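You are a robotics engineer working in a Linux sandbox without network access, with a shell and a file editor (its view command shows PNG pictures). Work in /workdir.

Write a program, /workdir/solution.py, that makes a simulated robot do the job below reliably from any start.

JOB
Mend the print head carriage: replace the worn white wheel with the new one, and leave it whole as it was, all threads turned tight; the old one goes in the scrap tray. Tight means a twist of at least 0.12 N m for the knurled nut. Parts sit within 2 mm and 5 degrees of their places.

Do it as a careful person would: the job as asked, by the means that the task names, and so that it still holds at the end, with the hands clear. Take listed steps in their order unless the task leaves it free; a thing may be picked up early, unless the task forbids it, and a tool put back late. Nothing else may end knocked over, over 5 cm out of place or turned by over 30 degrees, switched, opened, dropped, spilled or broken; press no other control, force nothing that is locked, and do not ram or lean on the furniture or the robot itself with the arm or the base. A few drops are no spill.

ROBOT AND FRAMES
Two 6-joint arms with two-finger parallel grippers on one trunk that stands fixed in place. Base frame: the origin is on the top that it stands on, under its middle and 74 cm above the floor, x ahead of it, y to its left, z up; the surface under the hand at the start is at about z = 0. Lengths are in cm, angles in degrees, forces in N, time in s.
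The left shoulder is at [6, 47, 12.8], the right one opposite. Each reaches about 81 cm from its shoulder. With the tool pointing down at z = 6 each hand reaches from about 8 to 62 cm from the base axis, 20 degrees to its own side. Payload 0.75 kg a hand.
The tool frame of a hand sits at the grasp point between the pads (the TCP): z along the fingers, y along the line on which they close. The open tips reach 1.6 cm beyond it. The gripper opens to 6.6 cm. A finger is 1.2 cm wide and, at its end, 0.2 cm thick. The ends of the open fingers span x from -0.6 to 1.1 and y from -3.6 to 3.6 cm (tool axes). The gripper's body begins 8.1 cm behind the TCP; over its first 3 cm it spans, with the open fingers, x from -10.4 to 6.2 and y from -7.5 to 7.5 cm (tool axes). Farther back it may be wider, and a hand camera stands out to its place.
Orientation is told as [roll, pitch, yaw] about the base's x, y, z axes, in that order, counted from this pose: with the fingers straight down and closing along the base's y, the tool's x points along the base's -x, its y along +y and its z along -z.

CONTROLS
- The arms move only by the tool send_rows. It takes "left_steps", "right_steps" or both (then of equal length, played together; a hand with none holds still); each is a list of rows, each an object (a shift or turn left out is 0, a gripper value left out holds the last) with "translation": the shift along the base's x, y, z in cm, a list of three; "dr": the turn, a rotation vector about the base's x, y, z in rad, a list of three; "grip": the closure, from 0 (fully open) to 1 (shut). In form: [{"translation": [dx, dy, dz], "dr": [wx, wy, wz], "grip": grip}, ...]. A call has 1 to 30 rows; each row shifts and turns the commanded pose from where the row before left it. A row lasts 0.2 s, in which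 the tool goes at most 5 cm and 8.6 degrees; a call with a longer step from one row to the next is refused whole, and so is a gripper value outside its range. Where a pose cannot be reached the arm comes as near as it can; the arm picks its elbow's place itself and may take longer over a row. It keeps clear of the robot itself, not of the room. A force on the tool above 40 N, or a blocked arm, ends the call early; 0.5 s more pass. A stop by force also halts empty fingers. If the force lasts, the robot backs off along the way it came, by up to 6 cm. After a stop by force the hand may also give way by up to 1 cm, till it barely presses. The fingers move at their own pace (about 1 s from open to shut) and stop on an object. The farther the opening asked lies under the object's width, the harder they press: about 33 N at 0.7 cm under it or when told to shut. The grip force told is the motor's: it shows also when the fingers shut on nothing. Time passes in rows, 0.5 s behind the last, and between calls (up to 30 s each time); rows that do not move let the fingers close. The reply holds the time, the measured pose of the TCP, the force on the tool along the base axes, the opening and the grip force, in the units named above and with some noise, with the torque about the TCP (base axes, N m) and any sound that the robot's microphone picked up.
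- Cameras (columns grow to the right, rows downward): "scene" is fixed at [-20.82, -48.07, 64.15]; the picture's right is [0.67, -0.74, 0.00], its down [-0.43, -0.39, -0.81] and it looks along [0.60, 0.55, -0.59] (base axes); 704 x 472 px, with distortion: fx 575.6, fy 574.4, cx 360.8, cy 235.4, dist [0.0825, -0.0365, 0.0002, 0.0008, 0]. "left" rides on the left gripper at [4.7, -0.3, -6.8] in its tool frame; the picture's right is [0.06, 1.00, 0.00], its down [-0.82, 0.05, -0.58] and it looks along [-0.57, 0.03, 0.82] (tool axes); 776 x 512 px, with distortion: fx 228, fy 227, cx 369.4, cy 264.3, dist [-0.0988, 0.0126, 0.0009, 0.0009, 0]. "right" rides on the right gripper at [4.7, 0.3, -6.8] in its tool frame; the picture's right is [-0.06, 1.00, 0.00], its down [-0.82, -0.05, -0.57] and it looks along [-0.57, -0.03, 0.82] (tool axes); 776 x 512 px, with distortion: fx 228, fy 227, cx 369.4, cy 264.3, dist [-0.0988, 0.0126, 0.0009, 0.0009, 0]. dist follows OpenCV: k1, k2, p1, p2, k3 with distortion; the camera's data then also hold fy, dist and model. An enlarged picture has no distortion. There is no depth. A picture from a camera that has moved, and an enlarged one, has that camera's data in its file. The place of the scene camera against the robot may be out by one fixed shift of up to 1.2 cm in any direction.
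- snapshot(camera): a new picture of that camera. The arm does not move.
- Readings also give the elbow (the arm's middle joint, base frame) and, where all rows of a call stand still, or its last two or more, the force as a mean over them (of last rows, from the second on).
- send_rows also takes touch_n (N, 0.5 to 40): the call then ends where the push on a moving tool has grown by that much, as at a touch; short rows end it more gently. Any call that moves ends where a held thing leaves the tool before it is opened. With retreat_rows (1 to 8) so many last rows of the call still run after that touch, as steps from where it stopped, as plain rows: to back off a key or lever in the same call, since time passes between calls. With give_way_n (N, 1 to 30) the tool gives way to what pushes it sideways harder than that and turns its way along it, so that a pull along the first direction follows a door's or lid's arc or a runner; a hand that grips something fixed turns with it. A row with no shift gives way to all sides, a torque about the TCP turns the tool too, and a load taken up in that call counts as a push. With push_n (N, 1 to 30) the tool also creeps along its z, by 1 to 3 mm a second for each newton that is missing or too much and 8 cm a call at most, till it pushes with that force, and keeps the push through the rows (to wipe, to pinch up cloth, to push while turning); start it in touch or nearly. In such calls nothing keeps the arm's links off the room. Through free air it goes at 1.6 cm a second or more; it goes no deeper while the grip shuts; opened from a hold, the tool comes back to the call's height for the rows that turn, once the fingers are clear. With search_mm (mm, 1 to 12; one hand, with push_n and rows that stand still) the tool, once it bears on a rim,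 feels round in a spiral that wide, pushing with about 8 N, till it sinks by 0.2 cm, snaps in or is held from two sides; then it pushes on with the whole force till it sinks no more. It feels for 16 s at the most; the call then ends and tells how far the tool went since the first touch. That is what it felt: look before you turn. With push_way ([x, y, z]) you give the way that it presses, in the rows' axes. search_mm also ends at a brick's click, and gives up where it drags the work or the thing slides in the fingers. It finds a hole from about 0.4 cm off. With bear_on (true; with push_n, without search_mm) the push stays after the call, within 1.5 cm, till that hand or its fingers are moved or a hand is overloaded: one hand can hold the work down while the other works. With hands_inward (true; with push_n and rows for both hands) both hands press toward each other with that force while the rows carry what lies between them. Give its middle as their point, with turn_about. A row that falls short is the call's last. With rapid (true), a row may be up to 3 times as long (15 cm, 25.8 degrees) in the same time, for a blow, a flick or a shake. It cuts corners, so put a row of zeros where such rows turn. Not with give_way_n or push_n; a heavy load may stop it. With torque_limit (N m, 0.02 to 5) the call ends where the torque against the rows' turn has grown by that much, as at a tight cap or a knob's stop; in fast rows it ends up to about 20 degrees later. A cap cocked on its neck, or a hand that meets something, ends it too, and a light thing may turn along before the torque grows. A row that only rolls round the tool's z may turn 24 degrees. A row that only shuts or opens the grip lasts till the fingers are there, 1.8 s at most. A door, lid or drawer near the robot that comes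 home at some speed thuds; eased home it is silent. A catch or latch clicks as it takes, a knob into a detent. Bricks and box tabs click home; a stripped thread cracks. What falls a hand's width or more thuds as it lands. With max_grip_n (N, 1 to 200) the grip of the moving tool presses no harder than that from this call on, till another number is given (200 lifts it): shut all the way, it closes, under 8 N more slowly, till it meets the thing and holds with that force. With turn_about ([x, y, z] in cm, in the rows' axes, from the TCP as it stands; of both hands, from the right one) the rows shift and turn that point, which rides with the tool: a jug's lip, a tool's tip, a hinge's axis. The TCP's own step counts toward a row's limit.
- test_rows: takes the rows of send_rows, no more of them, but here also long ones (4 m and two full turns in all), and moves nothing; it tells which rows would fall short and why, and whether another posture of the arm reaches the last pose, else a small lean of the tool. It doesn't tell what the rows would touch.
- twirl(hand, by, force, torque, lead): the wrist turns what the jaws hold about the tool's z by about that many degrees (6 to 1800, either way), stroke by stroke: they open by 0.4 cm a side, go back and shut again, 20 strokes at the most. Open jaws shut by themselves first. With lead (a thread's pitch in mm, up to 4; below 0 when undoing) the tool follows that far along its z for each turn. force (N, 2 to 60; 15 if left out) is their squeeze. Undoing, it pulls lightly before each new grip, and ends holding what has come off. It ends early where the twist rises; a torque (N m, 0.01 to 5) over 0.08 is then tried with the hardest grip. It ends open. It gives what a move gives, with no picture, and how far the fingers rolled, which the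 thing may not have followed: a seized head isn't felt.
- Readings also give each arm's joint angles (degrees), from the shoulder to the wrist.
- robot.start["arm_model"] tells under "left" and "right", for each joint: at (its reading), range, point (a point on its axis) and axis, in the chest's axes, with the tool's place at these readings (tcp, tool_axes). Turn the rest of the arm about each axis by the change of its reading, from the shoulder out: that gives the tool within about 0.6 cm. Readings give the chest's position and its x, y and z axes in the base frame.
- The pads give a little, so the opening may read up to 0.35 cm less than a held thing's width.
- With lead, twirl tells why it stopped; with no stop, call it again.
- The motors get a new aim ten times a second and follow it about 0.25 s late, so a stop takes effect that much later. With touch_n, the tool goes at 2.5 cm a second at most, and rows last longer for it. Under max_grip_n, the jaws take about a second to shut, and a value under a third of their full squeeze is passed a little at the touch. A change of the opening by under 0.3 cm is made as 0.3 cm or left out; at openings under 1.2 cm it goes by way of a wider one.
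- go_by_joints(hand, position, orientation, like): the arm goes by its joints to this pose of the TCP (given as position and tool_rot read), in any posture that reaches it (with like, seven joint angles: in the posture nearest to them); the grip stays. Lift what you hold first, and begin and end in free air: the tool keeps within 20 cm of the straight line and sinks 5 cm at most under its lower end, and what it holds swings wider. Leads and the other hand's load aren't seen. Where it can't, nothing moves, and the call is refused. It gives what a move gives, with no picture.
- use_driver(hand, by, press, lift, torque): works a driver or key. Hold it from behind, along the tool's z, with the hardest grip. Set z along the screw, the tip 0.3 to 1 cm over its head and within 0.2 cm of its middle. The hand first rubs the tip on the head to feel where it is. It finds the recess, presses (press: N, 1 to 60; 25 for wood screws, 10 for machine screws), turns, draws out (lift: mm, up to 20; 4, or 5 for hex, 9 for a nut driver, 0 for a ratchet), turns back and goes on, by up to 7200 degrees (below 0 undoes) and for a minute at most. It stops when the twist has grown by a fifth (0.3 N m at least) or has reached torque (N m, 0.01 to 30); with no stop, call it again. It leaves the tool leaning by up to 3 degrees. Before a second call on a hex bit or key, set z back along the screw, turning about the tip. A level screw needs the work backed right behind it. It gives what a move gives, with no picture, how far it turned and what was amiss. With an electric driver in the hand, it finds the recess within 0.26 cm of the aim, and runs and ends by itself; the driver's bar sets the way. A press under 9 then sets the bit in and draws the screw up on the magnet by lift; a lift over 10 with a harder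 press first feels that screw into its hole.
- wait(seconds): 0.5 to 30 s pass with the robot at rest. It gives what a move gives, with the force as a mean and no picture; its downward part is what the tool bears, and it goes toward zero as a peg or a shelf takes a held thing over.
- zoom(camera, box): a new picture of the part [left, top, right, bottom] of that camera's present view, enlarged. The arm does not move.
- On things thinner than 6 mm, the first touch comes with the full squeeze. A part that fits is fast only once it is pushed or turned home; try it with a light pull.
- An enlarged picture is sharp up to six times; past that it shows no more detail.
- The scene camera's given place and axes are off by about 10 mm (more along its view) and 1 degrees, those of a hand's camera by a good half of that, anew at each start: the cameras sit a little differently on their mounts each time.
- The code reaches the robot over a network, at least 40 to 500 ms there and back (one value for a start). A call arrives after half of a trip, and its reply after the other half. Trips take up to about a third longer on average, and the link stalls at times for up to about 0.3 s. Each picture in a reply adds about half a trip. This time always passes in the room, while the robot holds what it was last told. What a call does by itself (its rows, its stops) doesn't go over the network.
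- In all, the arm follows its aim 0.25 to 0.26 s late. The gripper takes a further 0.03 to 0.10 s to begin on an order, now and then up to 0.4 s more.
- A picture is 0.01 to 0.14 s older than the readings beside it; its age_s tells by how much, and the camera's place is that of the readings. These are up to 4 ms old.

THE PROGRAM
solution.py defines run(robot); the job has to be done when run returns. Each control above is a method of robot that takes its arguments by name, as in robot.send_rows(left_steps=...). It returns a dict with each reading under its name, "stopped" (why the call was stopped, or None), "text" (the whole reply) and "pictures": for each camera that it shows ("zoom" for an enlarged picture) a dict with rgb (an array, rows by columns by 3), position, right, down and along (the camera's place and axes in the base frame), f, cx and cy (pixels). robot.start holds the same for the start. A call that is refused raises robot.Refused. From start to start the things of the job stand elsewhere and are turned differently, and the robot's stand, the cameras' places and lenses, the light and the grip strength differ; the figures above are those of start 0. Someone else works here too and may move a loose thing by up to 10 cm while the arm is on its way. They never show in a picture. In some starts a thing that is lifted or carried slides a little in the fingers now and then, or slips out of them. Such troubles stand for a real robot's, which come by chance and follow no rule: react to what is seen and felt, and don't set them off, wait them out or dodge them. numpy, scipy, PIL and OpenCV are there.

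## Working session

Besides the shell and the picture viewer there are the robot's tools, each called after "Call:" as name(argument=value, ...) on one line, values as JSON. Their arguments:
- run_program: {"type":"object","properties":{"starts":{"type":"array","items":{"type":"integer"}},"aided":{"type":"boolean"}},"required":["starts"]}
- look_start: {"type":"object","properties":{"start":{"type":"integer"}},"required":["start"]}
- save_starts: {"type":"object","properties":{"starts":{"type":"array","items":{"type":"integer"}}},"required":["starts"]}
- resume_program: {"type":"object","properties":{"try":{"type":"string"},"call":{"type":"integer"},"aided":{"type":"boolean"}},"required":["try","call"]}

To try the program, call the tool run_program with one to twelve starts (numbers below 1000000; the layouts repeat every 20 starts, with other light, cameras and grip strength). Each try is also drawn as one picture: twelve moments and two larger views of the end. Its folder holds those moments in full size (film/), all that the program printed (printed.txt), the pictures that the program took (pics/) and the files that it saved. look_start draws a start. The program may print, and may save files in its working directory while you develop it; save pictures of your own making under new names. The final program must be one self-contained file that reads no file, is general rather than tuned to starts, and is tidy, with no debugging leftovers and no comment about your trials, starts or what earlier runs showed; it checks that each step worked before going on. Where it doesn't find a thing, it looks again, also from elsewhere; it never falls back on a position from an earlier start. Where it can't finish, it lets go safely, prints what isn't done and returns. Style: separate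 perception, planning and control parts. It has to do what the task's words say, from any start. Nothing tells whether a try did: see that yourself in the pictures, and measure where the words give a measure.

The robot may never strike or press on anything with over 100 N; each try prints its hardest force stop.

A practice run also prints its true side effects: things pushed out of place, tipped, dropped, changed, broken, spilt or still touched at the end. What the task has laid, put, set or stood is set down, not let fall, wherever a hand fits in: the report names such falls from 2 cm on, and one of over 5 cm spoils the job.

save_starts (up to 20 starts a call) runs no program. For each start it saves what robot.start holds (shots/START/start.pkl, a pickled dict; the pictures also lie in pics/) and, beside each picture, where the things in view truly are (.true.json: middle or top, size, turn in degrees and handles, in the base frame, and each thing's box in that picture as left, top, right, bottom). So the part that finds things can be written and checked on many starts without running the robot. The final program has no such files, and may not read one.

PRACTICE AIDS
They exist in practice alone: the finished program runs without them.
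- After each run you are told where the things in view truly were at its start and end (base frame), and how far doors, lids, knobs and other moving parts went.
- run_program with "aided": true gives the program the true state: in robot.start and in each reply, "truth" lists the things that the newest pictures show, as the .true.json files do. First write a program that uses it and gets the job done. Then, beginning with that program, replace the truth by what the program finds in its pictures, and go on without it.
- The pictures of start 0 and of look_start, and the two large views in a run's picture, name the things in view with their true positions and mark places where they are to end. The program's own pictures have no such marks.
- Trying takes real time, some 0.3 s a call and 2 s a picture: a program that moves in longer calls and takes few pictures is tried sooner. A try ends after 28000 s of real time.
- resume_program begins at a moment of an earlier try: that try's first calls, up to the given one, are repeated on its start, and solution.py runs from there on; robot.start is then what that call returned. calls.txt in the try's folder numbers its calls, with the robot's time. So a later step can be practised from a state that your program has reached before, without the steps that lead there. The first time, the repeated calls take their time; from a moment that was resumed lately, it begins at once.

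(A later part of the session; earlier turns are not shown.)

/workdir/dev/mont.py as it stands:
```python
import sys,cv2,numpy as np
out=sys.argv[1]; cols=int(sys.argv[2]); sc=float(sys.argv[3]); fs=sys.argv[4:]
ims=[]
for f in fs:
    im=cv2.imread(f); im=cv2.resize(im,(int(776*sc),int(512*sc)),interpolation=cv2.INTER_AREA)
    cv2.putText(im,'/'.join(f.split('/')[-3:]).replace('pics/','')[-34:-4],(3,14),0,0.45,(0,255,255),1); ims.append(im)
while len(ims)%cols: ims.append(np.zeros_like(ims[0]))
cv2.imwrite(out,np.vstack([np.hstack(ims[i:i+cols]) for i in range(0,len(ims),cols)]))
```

Call:
run_program(starts=[20,21,22,23,24,26,27,28,31,35,37,38], aided=true)

```text
start 20: the program ran to its end; ended at 20 s after 16 calls; force stops 0; side effects: none; picture: runs/009_start20/film.png
truly, at the start (base frame, cm): wheel middle [22.4, -24.5, 0.5], turned 137.0 degrees; wheel middle [27.0, -7.4, 6.0], turned -90.0 degrees; wheel middle [27.0, -12.6, 6.0], turned -90.0 degrees; wheel brace middle [24.0, -10.0, 7.4], turned -90.0 degrees; knurled nut middle [21.0, -10.0, 9.1], turned -90.0 degrees; knurled nut middle [27.0, -7.4, 9.1], turned -90.0 degrees; knurled nut middle [27.0, -12.6, 9.1], turned -90.0 degrees; worn white wheel middle [21.0, -10.0, 6.0], turned -90.0 degrees; scrap top [37.1, -7.6, 0.4], turned 36.0 degrees; spare print head middle [24.0, -10.0, 5.3], turned -90.0 degrees; motor pinion middle [29.0, -47.0, 0.7], turned -90.0 degrees; double gear middle [21.0, -46.0, 1.2], turned -90.0 degrees; belt pulley middle [36.5, -47.5, 0.7], turned -90.0 degrees; scrap tray middle [37.1, -7.6, 1.1], turned 36.0 degrees; output gear middle [30.0, -55.0, 2.0], turned -90.0 degrees; double gear middle [21.0, -55.0, 1.2], turned -90.0 degrees
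truly, at the end (base frame, cm): wheel middle [22.4, -24.5, 0.5], turned 137.0 degrees; wheel middle [27.0, -7.4, 6.0], turned -90.0 degrees; wheel middle [27.0, -12.6, 6.0], turned -90.0 degrees; wheel brace middle [24.0, -10.0, 7.4], turned -90.0 degrees; knurled nut middle [21.0, -10.0, 9.1], turned -90.0 degrees; knurled nut middle [27.0, -7.4, 9.1], turned -90.0 degrees; knurled nut middle [27.0, -12.6, 9.1], turned -90.0 degrees; worn white wheel middle [21.0, -10.0, 6.0], turned -90.0 degrees; scrap top [37.1, -7.6, 0.4], turned 36.0 degrees; double gear middle [21.0, -46.0, 1.2], turned -90.0 degrees; motor pinion middle [29.0, -47.0, 0.7], turned -90.0 degrees; double gear middle [21.0, -55.0, 1.2], turned -90.0 degrees; belt pulley middle [36.5, -47.5, 0.7], turned -90.0 degrees; spare print head middle [24.0, -10.0, 5.3], turned -90.0 degrees; output gear middle [30.0, -55.0, 2.0], turned -90.0 degrees; motor shaft middle [22.5, -66.4, 6.9], turned to -0.0 degrees (shut 0.0, open 360.0)
truly, parts that move: motor shaft turns from 0 (shut) to 360 (open) degrees: -0 at the start, -0 to -0 on the way, -0 at the end
0.98 0.92

start 21: the program ran to its end; ended at 16 s after 16 calls; force stops 0; side effects: none; picture: runs/009_start21/film.png
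truly, at the start (base frame, cm): wheel middle [12.6, -15.8, 0.5], turned 82.0 degrees; wheel middle [27.0, 2.6, 6.0], turned -90.0 degrees; wheel middle [27.0, -2.6, 6.0], turned -90.0 degrees; wheel brace middle [24.0, 0.0, 7.4], turned -90.0 degrees; knurled nut middle [21.0, 0.0, 9.1], turned -90.0 degrees; knurled nut middle [27.0, 2.6, 9.1], turned -90.0 degrees; knurled nut middle [27.0, -2.6, 9.1], turned -90.0 degrees; worn white wheel middle [21.0, 0.0, 6.0], turned -90.0 degrees; scrap top [31.0, 11.8, 0.4], turned 10.0 degrees; spare print head middle [24.0, 0.0, 5.3], turned -90.0 degrees; scrap tray middle [31.0, 11.8, 1.1], turned 10.0 degrees; carriage leaflet middle [53.0, -9.3, 13.3], turned -89.0 degrees; motor pinion middle [29.0, -37.0, 0.7], turned -90.0 degrees; belt pulley middle [36.5, -37.5, 0.7], turned -90.0 degrees; double gear middle [21.0, -36.0, 1.2], turned -90.0 degrees; output gear middle [30.0, -45.0, 2.0], turned -90.0 degrees
truly, at the end (base frame, cm): wheel middle [12.6, -15.8, 0.5], turned 82.0 degrees; wheel middle [27.0, 2.6, 6.0], turned -90.0 degrees; wheel middle [27.0, -2.6, 6.0], turned -90.0 degrees; wheel brace middle [24.0, 0.0, 7.4], turned -90.0 degrees; knurled nut middle [21.0, 0.0, 9.1], turned -90.0 degrees; knurled nut middle [27.0, 2.6, 9.1], turned -90.0 degrees; knurled nut middle [27.0, -2.6, 9.1], turned -90.0 degrees; worn white wheel middle [21.0, 0.0, 6.0], turned -90.0 degrees; scrap top [31.0, 11.8, 0.4], turned 10.0 degrees; double gear middle [21.0, -36.0, 1.2], turned -90.0 degrees; double gear middle [21.0, -45.0, 1.2], turned -90.0 degrees; motor pinion middle [29.0, -37.0, 0.7], turned -90.0 degrees; motor shaft middle [22.5, -56.4, 6.9], turned to -0.0 degrees (shut 0.0, open 360.0); output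 gear middle [30.0, -45.0, 2.0], turned -90.0 degrees; belt pulley middle [36.5, -37.5, 0.7], turned -90.0 degrees; ball bearing middle [38.0, -45.5, 0.5], turned -90.0 degrees
truly, parts that move: motor shaft turns from 0 (shut) to 360 (open) degrees: -0 at the start, -0 to -0 on the way, -0 at the end
0.94 1.0

start 22: the program ran to its end; ended at 19 s after 16 calls; force stops 0; side effects: none; picture: runs/009_start22/film.png
truly, at the start (base frame, cm): wheel middle [14.8, -10.3, 0.5], turned 76.0 degrees; wheel middle [32.0, -2.4, 6.0], turned -90.0 degrees; wheel middle [32.0, -7.6, 6.0], turned -90.0 degrees; wheel brace middle [29.0, -5.0, 7.4], turned -90.0 degrees; knurled nut middle [26.0, -5.0, 9.1], turned -90.0 degrees; knurled nut middle [32.0, -2.4, 9.1], turned -90.0 degrees; knurled nut middle [32.0, -7.6, 9.1], turned -90.0 degrees; worn white wheel middle [26.0, -5.0, 6.0], turned -90.0 degrees; scrap top [30.0, 12.0, 0.4], turned -90.0 degrees; spare print head middle [29.0, -5.0, 5.3], turned -90.0 degrees; scrap tray middle [30.0, 12.0, 1.1], turned -90.0 degrees; carriage leaflet middle [55.2, -11.6, 13.3], turned -106.0 degrees; double gear middle [26.0, -41.0, 1.2], turned -90.0 degrees; motor pinion middle [34.0, -42.0, 0.7], turned -90.0 degrees; belt pulley middle [41.5, -42.5, 0.7], turned -90.0 degrees; output gear middle [35.0, -50.0, 2.0], turned -90.0 degrees
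truly, at the end (base frame, cm): wheel middle [14.8, -10.3, 0.5], turned 76.0 degrees; wheel middle [32.0, -2.4, 6.0], turned -90.0 degrees; wheel middle [32.0, -7.6, 6.0], turned -90.0 degrees; wheel brace middle [29.0, -5.0, 7.4], turned -90.0 degrees; knurled nut middle [26.0, -5.0, 9.1], turned -90.0 degrees; knurled nut middle [32.0, -2.4, 9.1], turned -90.0 degrees; knurled nut middle [32.0, -7.6, 9.1], turned -90.0 degrees; worn white wheel middle [26.0, -5.0, 6.0], turned -90.0 degrees; scrap top [30.0, 12.0, 0.4], turned -90.0 degrees; double gear middle [26.0, -41.0, 1.2], turned -90.0 degrees; motor pinion middle [34.0, -42.0, 0.7], turned -90.0 degrees; double gear middle [26.0, -50.0, 1.2], turned -90.0 degrees; output gear middle [35.0, -50.0, 2.0], turned -90.0 degrees; motor shaft middle [27.5, -61.4, 6.9], turned to -0.0 degrees (shut 0.0, open 360.0); belt pulley middle [41.5, -42.5, 0.7], turned -90.0 degrees; scrap tray middle [30.0, 12.0, 1.1], turned -90.0 degrees
truly, parts that move: motor shaft turns from 0 (shut) to 360 (open) degrees: -0 at the start, -0 to -0 on the way, -0 at the end
1.0 0.93

start 23: the program ran to its end; ended at 16 s after 16 calls; force stops 0; side effects: none; picture: runs/009_start23/film.png
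truly, at the start (base frame, cm): wheel middle [45.9, 5.0, 0.5], turned -32.0 degrees; wheel middle [32.0, 2.6, 6.0], turned -90.0 degrees; wheel middle [32.0, -2.6, 6.0], turned -90.0 degrees; wheel brace middle [29.0, 0.0, 7.4], turned -90.0 degrees; knurled nut middle [26.0, 0.0, 9.1], turned -90.0 degrees; knurled nut middle [32.0, 2.6, 9.1], turned -90.0 degrees; knurled nut middle [32.0, -2.6, 9.1], turned -90.0 degrees; worn white wheel middle [26.0, 0.0, 6.0], turned -90.0 degrees; scrap top [36.7, 11.3, 0.4], turned 177.0 degrees; spare print head middle [29.0, 0.0, 5.3], turned -90.0 degrees; scrap tray middle [36.7, 11.3, 1.1], turned 177.0 degrees; carriage leaflet middle [60.8, -13.3, 13.3], turned -85.0 degrees; motor pinion middle [34.0, -37.0, 0.7], turned -90.0 degrees; double gear middle [26.0, -36.0, 1.2], turned -90.0 degrees; belt pulley middle [41.5, -37.5, 0.7], turned -90.0 degrees; output gear middle [35.0, -45.0, 2.0], turned -90.0 degrees
truly, at the end (base frame, cm): wheel middle [45.9, 5.0, 0.5], turned -32.0 degrees; wheel middle [32.0, 2.6, 6.0], turned -90.0 degrees; wheel middle [32.0, -2.6, 6.0], turned -90.0 degrees; wheel brace middle [29.0, 0.0, 7.4], turned -90.0 degrees; knurled nut middle [26.0, 0.0, 9.1], turned -90.0 degrees; knurled nut middle [32.0, 2.6, 9.1], turned -90.0 degrees; knurled nut middle [32.0, -2.6, 9.1], turned -90.0 degrees; worn white wheel middle [26.0, 0.0, 6.0], turned -90.0 degrees; scrap top [36.7, 11.3, 0.4], turned 177.0 degrees; double gear middle [26.0, -36.0, 1.2], turned -90.0 degrees; double gear middle [26.0, -45.0, 1.2], turned -90.0 degrees; motor pinion middle [34.0, -37.0, 0.7], turned -90.0 degrees; motor shaft middle [27.5, -56.4, 6.9], turned to -0.0 degrees (shut 0.0, open 360.0);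 output gear middle [35.0, -45.0, 2.0], turned -90.0 degrees; belt pulley middle [41.5, -37.5, 0.7], turned -90.0 degrees; gearbox frame middle [27.5, -62.0, 6.1], turned -90.0 degrees
truly, parts that move: motor shaft turns from 0 (shut) to 360 (open) degrees: -0 at the start, -0 to -0 on the way, -0 at the end
0.93 0.98

start 24: the program ran to its end; ended at 24 s after 16 calls; force stops 0; side effects: none; picture: runs/009_start24/film.png
truly, at the start (base frame, cm): wheel middle [15.4, 23.3, 0.5], turned 14.0 degrees; wheel middle [27.0, 12.6, 6.0], turned -90.0 degrees; wheel middle [27.0, 7.4, 6.0], turned -90.0 degrees; wheel brace middle [24.0, 10.0, 7.4], turned -90.0 degrees; knurled nut middle [21.0, 10.0, 9.1], turned -90.0 degrees; knurled nut middle [27.0, 12.6, 9.1], turned -90.0 degrees; knurled nut middle [27.0, 7.4, 9.1], turned -90.0 degrees; worn white wheel middle [21.0, 10.0, 6.0], turned -90.0 degrees; scrap top [25.0, 27.0, 0.4], turned -90.0 degrees; gearbox bridge middle [36.0, -52.0, 0.5], turned -90.0 degrees; gearbox leaflet middle [56.9, -52.0, 13.3], turned -90.0 degrees; ball bearing middle [38.0, -35.5, 0.5], turned -90.0 degrees; gearbox frame middle [22.5, -52.0, 6.1], turned -90.0 degrees; output gear middle [30.0, -35.0, 2.0], turned -90.0 degrees; belt pulley middle [36.5, -27.5, 0.7], turned -90.0 degrees; motor pinion middle [29.0, -27.0, 0.7], turned -90.0 degrees
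truly, at the end (base frame, cm): wheel middle [15.4, 23.3, 0.5], turned 14.0 degrees; wheel middle [27.0, 12.6, 6.0], turned -90.0 degrees; wheel middle [27.0, 7.4, 6.0], turned -90.0 degrees; wheel brace middle [24.0, 10.0, 7.4], turned -90.0 degrees; knurled nut middle [21.0, 10.0, 9.1], turned -90.0 degrees; knurled nut middle [27.0, 12.6, 9.1], turned -90.0 degrees; knurled nut middle [27.0, 7.4, 9.1], turned -90.0 degrees; worn white wheel middle [21.0, 10.0, 6.0], turned -90.0 degrees; scrap top [25.0, 27.0, 0.4], turned -90.0 degrees; motor shaft middle [22.5, -46.4, 6.9], turned to -0.0 degrees (shut 0.0, open 360.0); double gear middle [21.0, -35.0, 1.2], turned -90.0 degrees; double gear middle [21.0, -26.0, 1.2], turned -90.0 degrees; scrap tray middle [25.0, 27.0, 1.1], turned -90.0 degrees; output gear middle [30.0, -35.0, 2.0], turned -90.0 degrees; gearbox frame middle [22.5, -52.0, 6.1], turned -90.0 degrees; motor pinion middle [29.0, -27.0, 0.7], turned -90.0 degrees
truly, parts that move: motor shaft turns from 0 (shut) to 360 (open) degrees: -0 at the start, -0 to -0 on the way, -0 at the end
0.91 0.97

start 26: the program ran to its end; ended at 22 s after 16 calls; force stops 0; side effects: none; picture: runs/009_start26/film.png
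truly, at the start (base frame, cm): wheel middle [15.2, 14.8, 0.5], turned -152.0 degrees; wheel middle [27.0, 7.6, 6.0], turned -90.0 degrees; wheel middle [27.0, 2.4, 6.0], turned -90.0 degrees; wheel brace middle [24.0, 5.0, 7.4], turned -90.0 degrees; knurled nut middle [21.0, 5.0, 9.1], turned -90.0 degrees; knurled nut middle [27.0, 7.6, 9.1], turned -90.0 degrees; knurled nut middle [27.0, 2.4, 9.1], turned -90.0 degrees; worn white wheel middle [21.0, 5.0, 6.0], turned -90.0 degrees; scrap top [25.0, 22.0, 0.4], turned -90.0 degrees; spare print head middle [24.0, 5.0, 5.3], turned -90.0 degrees; carriage leaflet middle [47.2, 1.1, 13.3], turned -102.0 degrees; scrap tray middle [25.0, 22.0, 1.1], turned -90.0 degrees; motor pinion middle [29.0, -32.0, 0.7], turned -90.0 degrees; double gear middle [21.0, -31.0, 1.2], turned -90.0 degrees; belt pulley middle [36.5, -32.5, 0.7], turned -90.0 degrees; output gear middle [30.0, -40.0, 2.0], turned -90.0 degrees
truly, at the end (base frame, cm): wheel middle [15.2, 14.8, 0.5], turned -152.0 degrees; wheel middle [27.0, 7.6, 6.0], turned -90.0 degrees; wheel middle [27.0, 2.4, 6.0], turned -90.0 degrees; wheel brace middle [24.0, 5.0, 7.4], turned -90.0 degrees; knurled nut middle [21.0, 5.0, 9.1], turned -90.0 degrees; knurled nut middle [27.0, 7.6, 9.1], turned -90.0 degrees; knurled nut middle [27.0, 2.4, 9.1], turned -90.0 degrees; worn white wheel middle [21.0, 5.0, 6.0], turned -90.0 degrees; scrap top [25.0, 22.0, 0.4], turned -90.0 degrees; motor shaft middle [22.5, -51.4, 6.9], turned to -0.0 degrees (shut 0.0, open 360.0); double gear middle [21.0, -31.0, 1.2], turned -90.0 degrees; double gear middle [21.0, -40.0, 1.2], turned -90.0 degrees; motor pinion middle [29.0, -32.0, 0.7], turned -90.0 degrees;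 scrap tray middle [25.0, 22.0, 1.1], turned -90.0 degrees; output gear middle [30.0, -40.0, 2.0], turned -90.0 degrees; belt pulley middle [36.5, -32.5, 0.7], turned -90.0 degrees
truly, parts that move: motor shaft turns from 0 (shut) to 360 (open) degrees: -0 at the start, -0 to -0 on the way, -0 at the end
0.95 0.91

start 27: the program ran to its end; ended at 16 s after 16 calls; force stops 0; side effects: none; picture: runs/009_start27/film.png
truly, at the start (base frame, cm): wheel middle [41.2, 7.5, 0.5], turned 79.0 degrees; wheel middle [32.0, 2.6, 6.0], turned -90.0 degrees; wheel middle [32.0, -2.6, 6.0], turned -90.0 degrees; wheel brace middle [29.0, 0.0, 7.4], turned -90.0 degrees; knurled nut middle [26.0, 0.0, 9.1], turned -90.0 degrees; knurled nut middle [32.0, 2.6, 9.1], turned -90.0 degrees; knurled nut middle [32.0, -2.6, 9.1], turned -90.0 degrees; worn white wheel middle [26.0, 0.0, 6.0], turned -90.0 degrees; scrap top [30.0, 17.0, 0.4], turned -90.0 degrees; spare print head middle [29.0, 0.0, 5.3], turned -90.0 degrees; scrap tray middle [30.0, 17.0, 1.1], turned -90.0 degrees; carriage leaflet middle [58.8, 10.6, 13.3], turned -98.0 degrees; motor pinion middle [34.0, -37.0, 0.7], turned -90.0 degrees; double gear middle [26.0, -36.0, 1.2], turned -90.0 degrees; belt pulley middle [41.5, -37.5, 0.7], turned -90.0 degrees; output gear middle [35.0, -45.0, 2.0], turned -90.0 degrees
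truly, at the end (base frame, cm): wheel middle [41.2, 7.5, 0.5], turned 79.0 degrees; wheel middle [32.0, 2.6, 6.0], turned -90.0 degrees; wheel middle [32.0, -2.6, 6.0], turned -90.0 degrees; wheel brace middle [29.0, 0.0, 7.4], turned -90.0 degrees; knurled nut middle [26.0, 0.0, 9.1], turned -90.0 degrees; knurled nut middle [32.0, 2.6, 9.1], turned -90.0 degrees; knurled nut middle [32.0, -2.6, 9.1], turned -90.0 degrees; worn white wheel middle [26.0, 0.0, 6.0], turned -90.0 degrees; scrap top [30.0, 17.0, 0.4], turned -90.0 degrees; double gear middle [26.0, -36.0, 1.2], turned -90.0 degrees; double gear middle [26.0, -45.0, 1.2], turned -90.0 degrees; motor pinion middle [34.0, -37.0, 0.7], turned -90.0 degrees; motor shaft middle [27.5, -56.4, 6.9], turned to -0.0 degrees (shut 0.0, open 360.0); output gear middle [35.0, -45.0, 2.0], turned -90.0 degrees; scrap tray middle [30.0, 17.0, 1.1], turned -90.0 degrees; belt pulley middle [41.5, -37.5, 0.7], turned -90.0 degrees
truly, parts that move: motor shaft turns from 0 (shut) to 360 (open) degrees: -0 at the start, -0 to -0 on the way, -0 at the end
0.97 0.97

start 28: the program ran to its end; ended at 23 s after 16 calls; force stops 0; side effects: none; picture: runs/009_start28/film.png
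truly, at the start (base frame, cm): wheel middle [38.2, 8.5, 0.5], turned 159.0 degrees; wheel middle [27.0, 2.6, 6.0], turned -90.0 degrees; wheel middle [27.0, -2.6, 6.0], turned -90.0 degrees; wheel brace middle [24.0, 0.0, 7.4], turned -90.0 degrees; knurled nut middle [21.0, 0.0, 9.1], turned -90.0 degrees; knurled nut middle [27.0, 2.6, 9.1], turned -90.0 degrees; knurled nut middle [27.0, -2.6, 9.1], turned -90.0 degrees; worn white wheel middle [21.0, 0.0, 6.0], turned -90.0 degrees; scrap top [25.0, 17.0, 0.4], turned -90.0 degrees; scrap tray middle [25.0, 17.0, 1.1], turned -90.0 degrees; carriage leaflet middle [51.4, -6.1, 13.3], turned -90.0 degrees; spare print head middle [24.0, 0.0, 5.3], turned -90.0 degrees; motor pinion middle [29.0, -37.0, 0.7], turned -90.0 degrees; belt pulley middle [36.5, -37.5, 0.7], turned -90.0 degrees; double gear middle [21.0, -36.0, 1.2], turned -90.0 degrees; output gear middle [30.0, -45.0, 2.0], turned -90.0 degrees
truly, at the end (base frame, cm): wheel middle [38.2, 8.5, 0.5], turned 159.0 degrees; wheel middle [27.0, 2.6, 6.0], turned -90.0 degrees; wheel middle [27.0, -2.6, 6.0], turned -90.0 degrees; wheel brace middle [24.0, 0.0, 7.4], turned -90.0 degrees; knurled nut middle [21.0, 0.0, 9.1], turned -90.0 degrees; knurled nut middle [27.0, 2.6, 9.1], turned -90.0 degrees; knurled nut middle [27.0, -2.6, 9.1], turned -90.0 degrees; worn white wheel middle [21.0, 0.0, 6.0], turned -90.0 degrees; scrap top [25.0, 17.0, 0.4], turned -90.0 degrees; double gear middle [21.0, -36.0, 1.2], turned -90.0 degrees; motor pinion middle [29.0, -37.0, 0.7], turned -90.0 degrees; double gear middle [21.0, -45.0, 1.2], turned -90.0 degrees; motor shaft middle [22.5, -56.4, 6.9], turned to -0.0 degrees (shut 0.0, open 360.0);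 output gear middle [30.0, -45.0, 2.0], turned -90.0 degrees; scrap tray middle [25.0, 17.0, 1.1], turned -90.0 degrees; belt pulley middle [36.5, -37.5, 0.7], turned -90.0 degrees
truly, parts that move: motor shaft turns from 0 (shut) to 360 (open) degrees: -0 at the start, -0 to -0 on the way, -0 at the end
0.99 0.98

start 31: the program ran to its end; ended at 17 s after 16 calls; force stops 0; side effects: none; picture: runs/009_start31/film.png
truly, at the start (base frame, cm): wheel middle [24.2, -19.0, 0.5], turned -90.0 degrees; wheel middle [32.0, 2.6, 6.0], turned -90.0 degrees; wheel middle [32.0, -2.6, 6.0], turned -90.0 degrees; wheel brace middle [29.0, 0.0, 7.4], turned -90.0 degrees; knurled nut middle [26.0, 0.0, 9.1], turned -90.0 degrees; knurled nut middle [32.0, 2.6, 9.1], turned -90.0 degrees; knurled nut middle [32.0, -2.6, 9.1], turned -90.0 degrees; worn white wheel middle [26.0, 0.0, 6.0], turned -90.0 degrees; scrap top [40.4, 2.4, 0.4], turned -75.0 degrees; spare print head middle [29.0, 0.0, 5.3], turned -90.0 degrees; scrap tray middle [40.4, 2.4, 1.1], turned -75.0 degrees; carriage leaflet middle [60.6, 10.6, 13.3], turned -89.0 degrees; double gear middle [26.0, -36.0, 1.2], turned -90.0 degrees; motor pinion middle [34.0, -37.0, 0.7], turned -90.0 degrees; belt pulley middle [41.5, -37.5, 0.7], turned -90.0 degrees; output gear middle [35.0, -45.0, 2.0], turned -90.0 degrees
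truly, at the end (base frame, cm): wheel middle [24.2, -19.0, 0.5], turned -90.0 degrees; wheel middle [32.0, 2.6, 6.0], turned -90.0 degrees; wheel middle [32.0, -2.6, 6.0], turned -90.0 degrees; wheel brace middle [29.0, 0.0, 7.4], turned -90.0 degrees; knurled nut middle [26.0, 0.0, 9.1], turned -90.0 degrees; knurled nut middle [32.0, 2.6, 9.1], turned -90.0 degrees; knurled nut middle [32.0, -2.6, 9.1], turned -90.0 degrees; worn white wheel middle [26.0, 0.0, 6.0], turned -90.0 degrees; scrap top [40.4, 2.4, 0.4], turned -75.0 degrees; double gear middle [26.0, -36.0, 1.2], turned -90.0 degrees; double gear middle [26.0, -45.0, 1.2], turned -90.0 degrees; motor pinion middle [34.0, -37.0, 0.7], turned -90.0 degrees; motor shaft middle [27.5, -56.4, 6.9], turned to -0.0 degrees (shut 0.0, open 360.0); output gear middle [35.0, -45.0, 2.0], turned -90.0 degrees; belt pulley middle [41.5, -37.5, 0.7], turned -90.0 degrees; gearbox frame middle [27.5, -62.0, 6.1], turned -90.0 degrees
truly, parts that move: motor shaft turns from 0 (shut) to 360 (open) degrees: -0 at the start, -0 to -0 on the way, -0 at the end
0.98 0.94

start 35: the program ran to its end; ended at 19 s after 16 calls; force stops 0; side effects: none; picture: runs/009_start35/film.png
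truly, at the start (base frame, cm): wheel middle [11.2, 10.0, 0.5], turned -44.0 degrees; wheel middle [27.0, 7.6, 6.0], turned -90.0 degrees; wheel middle [27.0, 2.4, 6.0], turned -90.0 degrees; wheel brace middle [24.0, 5.0, 7.4], turned -90.0 degrees; knurled nut middle [21.0, 5.0, 9.1], turned -90.0 degrees; knurled nut middle [27.0, 7.6, 9.1], turned -90.0 degrees; knurled nut middle [27.0, 2.4, 9.1], turned -90.0 degrees; worn white wheel middle [21.0, 5.0, 6.0], turned -90.0 degrees; scrap top [25.0, 22.0, 0.4], turned -90.0 degrees; spare print head middle [24.0, 5.0, 5.3], turned -90.0 degrees; carriage leaflet middle [49.5, 1.6, 13.3], turned -99.0 degrees; scrap tray middle [25.0, 22.0, 1.1], turned -90.0 degrees; motor pinion middle [29.0, -32.0, 0.7], turned -90.0 degrees; double gear middle [21.0, -31.0, 1.2], turned -90.0 degrees; belt pulley middle [36.5, -32.5, 0.7], turned -90.0 degrees; output gear middle [30.0, -40.0, 2.0], turned -90.0 degrees
truly, at the end (base frame, cm): wheel middle [11.2, 10.0, 0.5], turned -44.0 degrees; wheel middle [27.0, 7.6, 6.0], turned -90.0 degrees; wheel middle [27.0, 2.4, 6.0], turned -90.0 degrees; wheel brace middle [24.0, 5.0, 7.4], turned -90.0 degrees; knurled nut middle [21.0, 5.0, 9.1], turned -90.0 degrees; knurled nut middle [27.0, 7.6, 9.1], turned -90.0 degrees; knurled nut middle [27.0, 2.4, 9.1], turned -90.0 degrees; worn white wheel middle [21.0, 5.0, 6.0], turned -90.0 degrees; scrap top [25.0, 22.0, 0.4], turned -90.0 degrees; double gear middle [21.0, -31.0, 1.2], turned -90.0 degrees; motor shaft middle [22.5, -51.4, 6.9], turned to -0.0 degrees (shut 0.0, open 360.0); double gear middle [21.0, -40.0, 1.2], turned -90.0 degrees; motor pinion middle [29.0, -32.0, 0.7], turned -90.0 degrees; scrap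 tray middle [25.0, 22.0, 1.1], turned -90.0 degrees; output gear middle [30.0, -40.0, 2.0], turned -90.0 degrees; belt pulley middle [36.5, -32.5, 0.7], turned -90.0 degrees
truly, parts that move: motor shaft turns from 0 (shut) to 360 (open) degrees: -0 at the start, -0 to -0 on the way, -0 at the end
0.93 0.99

start 37: the program ran to its end; ended at 16 s after 16 calls; force stops 0; side effects: none; picture: runs/009_start37/film.png
truly, at the start (base frame, cm): wheel middle [25.4, -28.5, 0.5], turned -93.0 degrees; wheel middle [32.0, -7.4, 6.0], turned -90.0 degrees; wheel middle [32.0, -12.6, 6.0], turned -90.0 degrees; wheel brace middle [29.0, -10.0, 7.4], turned -90.0 degrees; knurled nut middle [26.0, -10.0, 9.1], turned -90.0 degrees; knurled nut middle [32.0, -7.4, 9.1], turned -90.0 degrees; knurled nut middle [32.0, -12.6, 9.1], turned -90.0 degrees; worn white wheel middle [26.0, -10.0, 6.0], turned -90.0 degrees; scrap top [30.0, 7.0, 0.4], turned -90.0 degrees; spare print head middle [29.0, -10.0, 5.3], turned -90.0 degrees; scrap tray middle [30.0, 7.0, 1.1], turned -90.0 degrees; carriage leaflet middle [52.2, -0.6, 13.3], turned -108.0 degrees; double gear middle [26.0, -46.0, 1.2], turned -90.0 degrees; motor pinion middle [34.0, -47.0, 0.7], turned -90.0 degrees; belt pulley middle [41.5, -47.5, 0.7], turned -90.0 degrees; double gear middle [26.0, -55.0, 1.2], turned -90.0 degrees
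truly, at the end (base frame, cm): wheel middle [25.4, -28.5, 0.5], turned -93.0 degrees; wheel middle [32.0, -7.4, 6.0], turned -90.0 degrees; wheel middle [32.0, -12.6, 6.0], turned -90.0 degrees; wheel brace middle [29.0, -10.0, 7.4], turned -90.0 degrees; knurled nut middle [26.0, -10.0, 9.1], turned -90.0 degrees; knurled nut middle [32.0, -7.4, 9.1], turned -90.0 degrees; knurled nut middle [32.0, -12.6, 9.1], turned -90.0 degrees; worn white wheel middle [26.0, -10.0, 6.0], turned -90.0 degrees; scrap top [30.0, 7.0, 0.4], turned -90.0 degrees; double gear middle [26.0, -46.0, 1.2], turned -90.0 degrees; motor pinion middle [34.0, -47.0, 0.7], turned -90.0 degrees; double gear middle [26.0, -55.0, 1.2], turned -90.0 degrees; spare print head middle [29.0, -10.0, 5.3], turned -90.0 degrees; belt pulley middle [41.5, -47.5, 0.7], turned -90.0 degrees; output gear middle [35.0, -55.0, 2.0], turned -90.0 degrees; motor shaft middle [27.5, -66.4, 6.9], turned to -0.0 degrees (shut 0.0, open 360.0)
truly, parts that move: motor shaft turns from 0 (shut) to 360 (open) degrees: -0 at the start, -0 to -0 on the way, -0 at the end
0.96 0.66

start 38: the program ran to its end; ended at 18 s after 16 calls; force stops 0; side effects: none; picture: runs/009_start38/film.png
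truly, at the start (base frame, cm): wheel middle [35.6, -5.4, 0.5], turned 149.0 degrees; wheel middle [32.0, 7.6, 6.0], turned -90.0 degrees; wheel middle [32.0, 2.4, 6.0], turned -90.0 degrees; wheel brace middle [29.0, 5.0, 7.4], turned -90.0 degrees; knurled nut middle [26.0, 5.0, 9.1], turned -90.0 degrees; knurled nut middle [32.0, 7.6, 9.1], turned -90.0 degrees; knurled nut middle [32.0, 2.4, 9.1], turned -90.0 degrees; worn white wheel middle [26.0, 5.0, 6.0], turned -90.0 degrees; scrap top [30.0, 22.0, 0.4], turned -90.0 degrees; scrap tray middle [30.0, 22.0, 1.1], turned -90.0 degrees; spare print head middle [29.0, 5.0, 5.3], turned -90.0 degrees; carriage leaflet middle [57.2, -4.4, 13.3], turned -98.0 degrees; double gear middle [26.0, -31.0, 1.2], turned -90.0 degrees; motor pinion middle [34.0, -32.0, 0.7], turned -90.0 degrees; belt pulley middle [41.5, -32.5, 0.7], turned -90.0 degrees; double gear middle [26.0, -40.0, 1.2], turned -90.0 degrees
truly, at the end (base frame, cm): wheel middle [35.6, -5.4, 0.5], turned 149.0 degrees; wheel middle [32.0, 7.6, 6.0], turned -90.0 degrees; wheel middle [32.0, 2.4, 6.0], turned -90.0 degrees; wheel brace middle [29.0, 5.0, 7.4], turned -90.0 degrees; knurled nut middle [26.0, 5.0, 9.1], turned -90.0 degrees; knurled nut middle [32.0, 7.6, 9.1], turned -90.0 degrees; knurled nut middle [32.0, 2.4, 9.1], turned -90.0 degrees; worn white wheel middle [26.0, 5.0, 6.0], turned -90.0 degrees; scrap top [30.0, 22.0, 0.4], turned -90.0 degrees; double gear middle [26.0, -31.0, 1.2], turned -90.0 degrees; double gear middle [26.0, -40.0, 1.2], turned -90.0 degrees; motor pinion middle [34.0, -32.0, 0.7], turned -90.0 degrees; scrap tray middle [30.0, 22.0, 1.1], turned -90.0 degrees; output gear middle [35.0, -40.0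, 2.0], turned -90.0 degrees; gearbox frame middle [27.5, -57.0, 6.1], turned -90.0 degrees; belt pulley middle [41.5, -32.5, 0.7], turned -90.0 degrees
truly, parts that move: motor shaft turns from 0 (shut) to 360 (open) degrees: -0 at the start, -0 to -0 on the way, -0 at the end
0.92 0.91
```

```bash
cd /workdir; ls runs/009_start23/pics; python3 dev/mont.py view/m.png 4 0.5 $(for s in 20 23 28 31 35 37; do ls runs/009_start$s/pics/*_{left,right}.png | grep -v 000_; done)
```

```text
000_left.json
000_left.png
000_right.json
000_right.png
000_scene.json
000_scene.png
002_left.json
002_left.png
004_zoom.json
004_zoom.png
008_left.json
008_left.png
011_right.json
011_right.png
014_zoom.json
014_zoom.png
017_right.json
017_right.png
```

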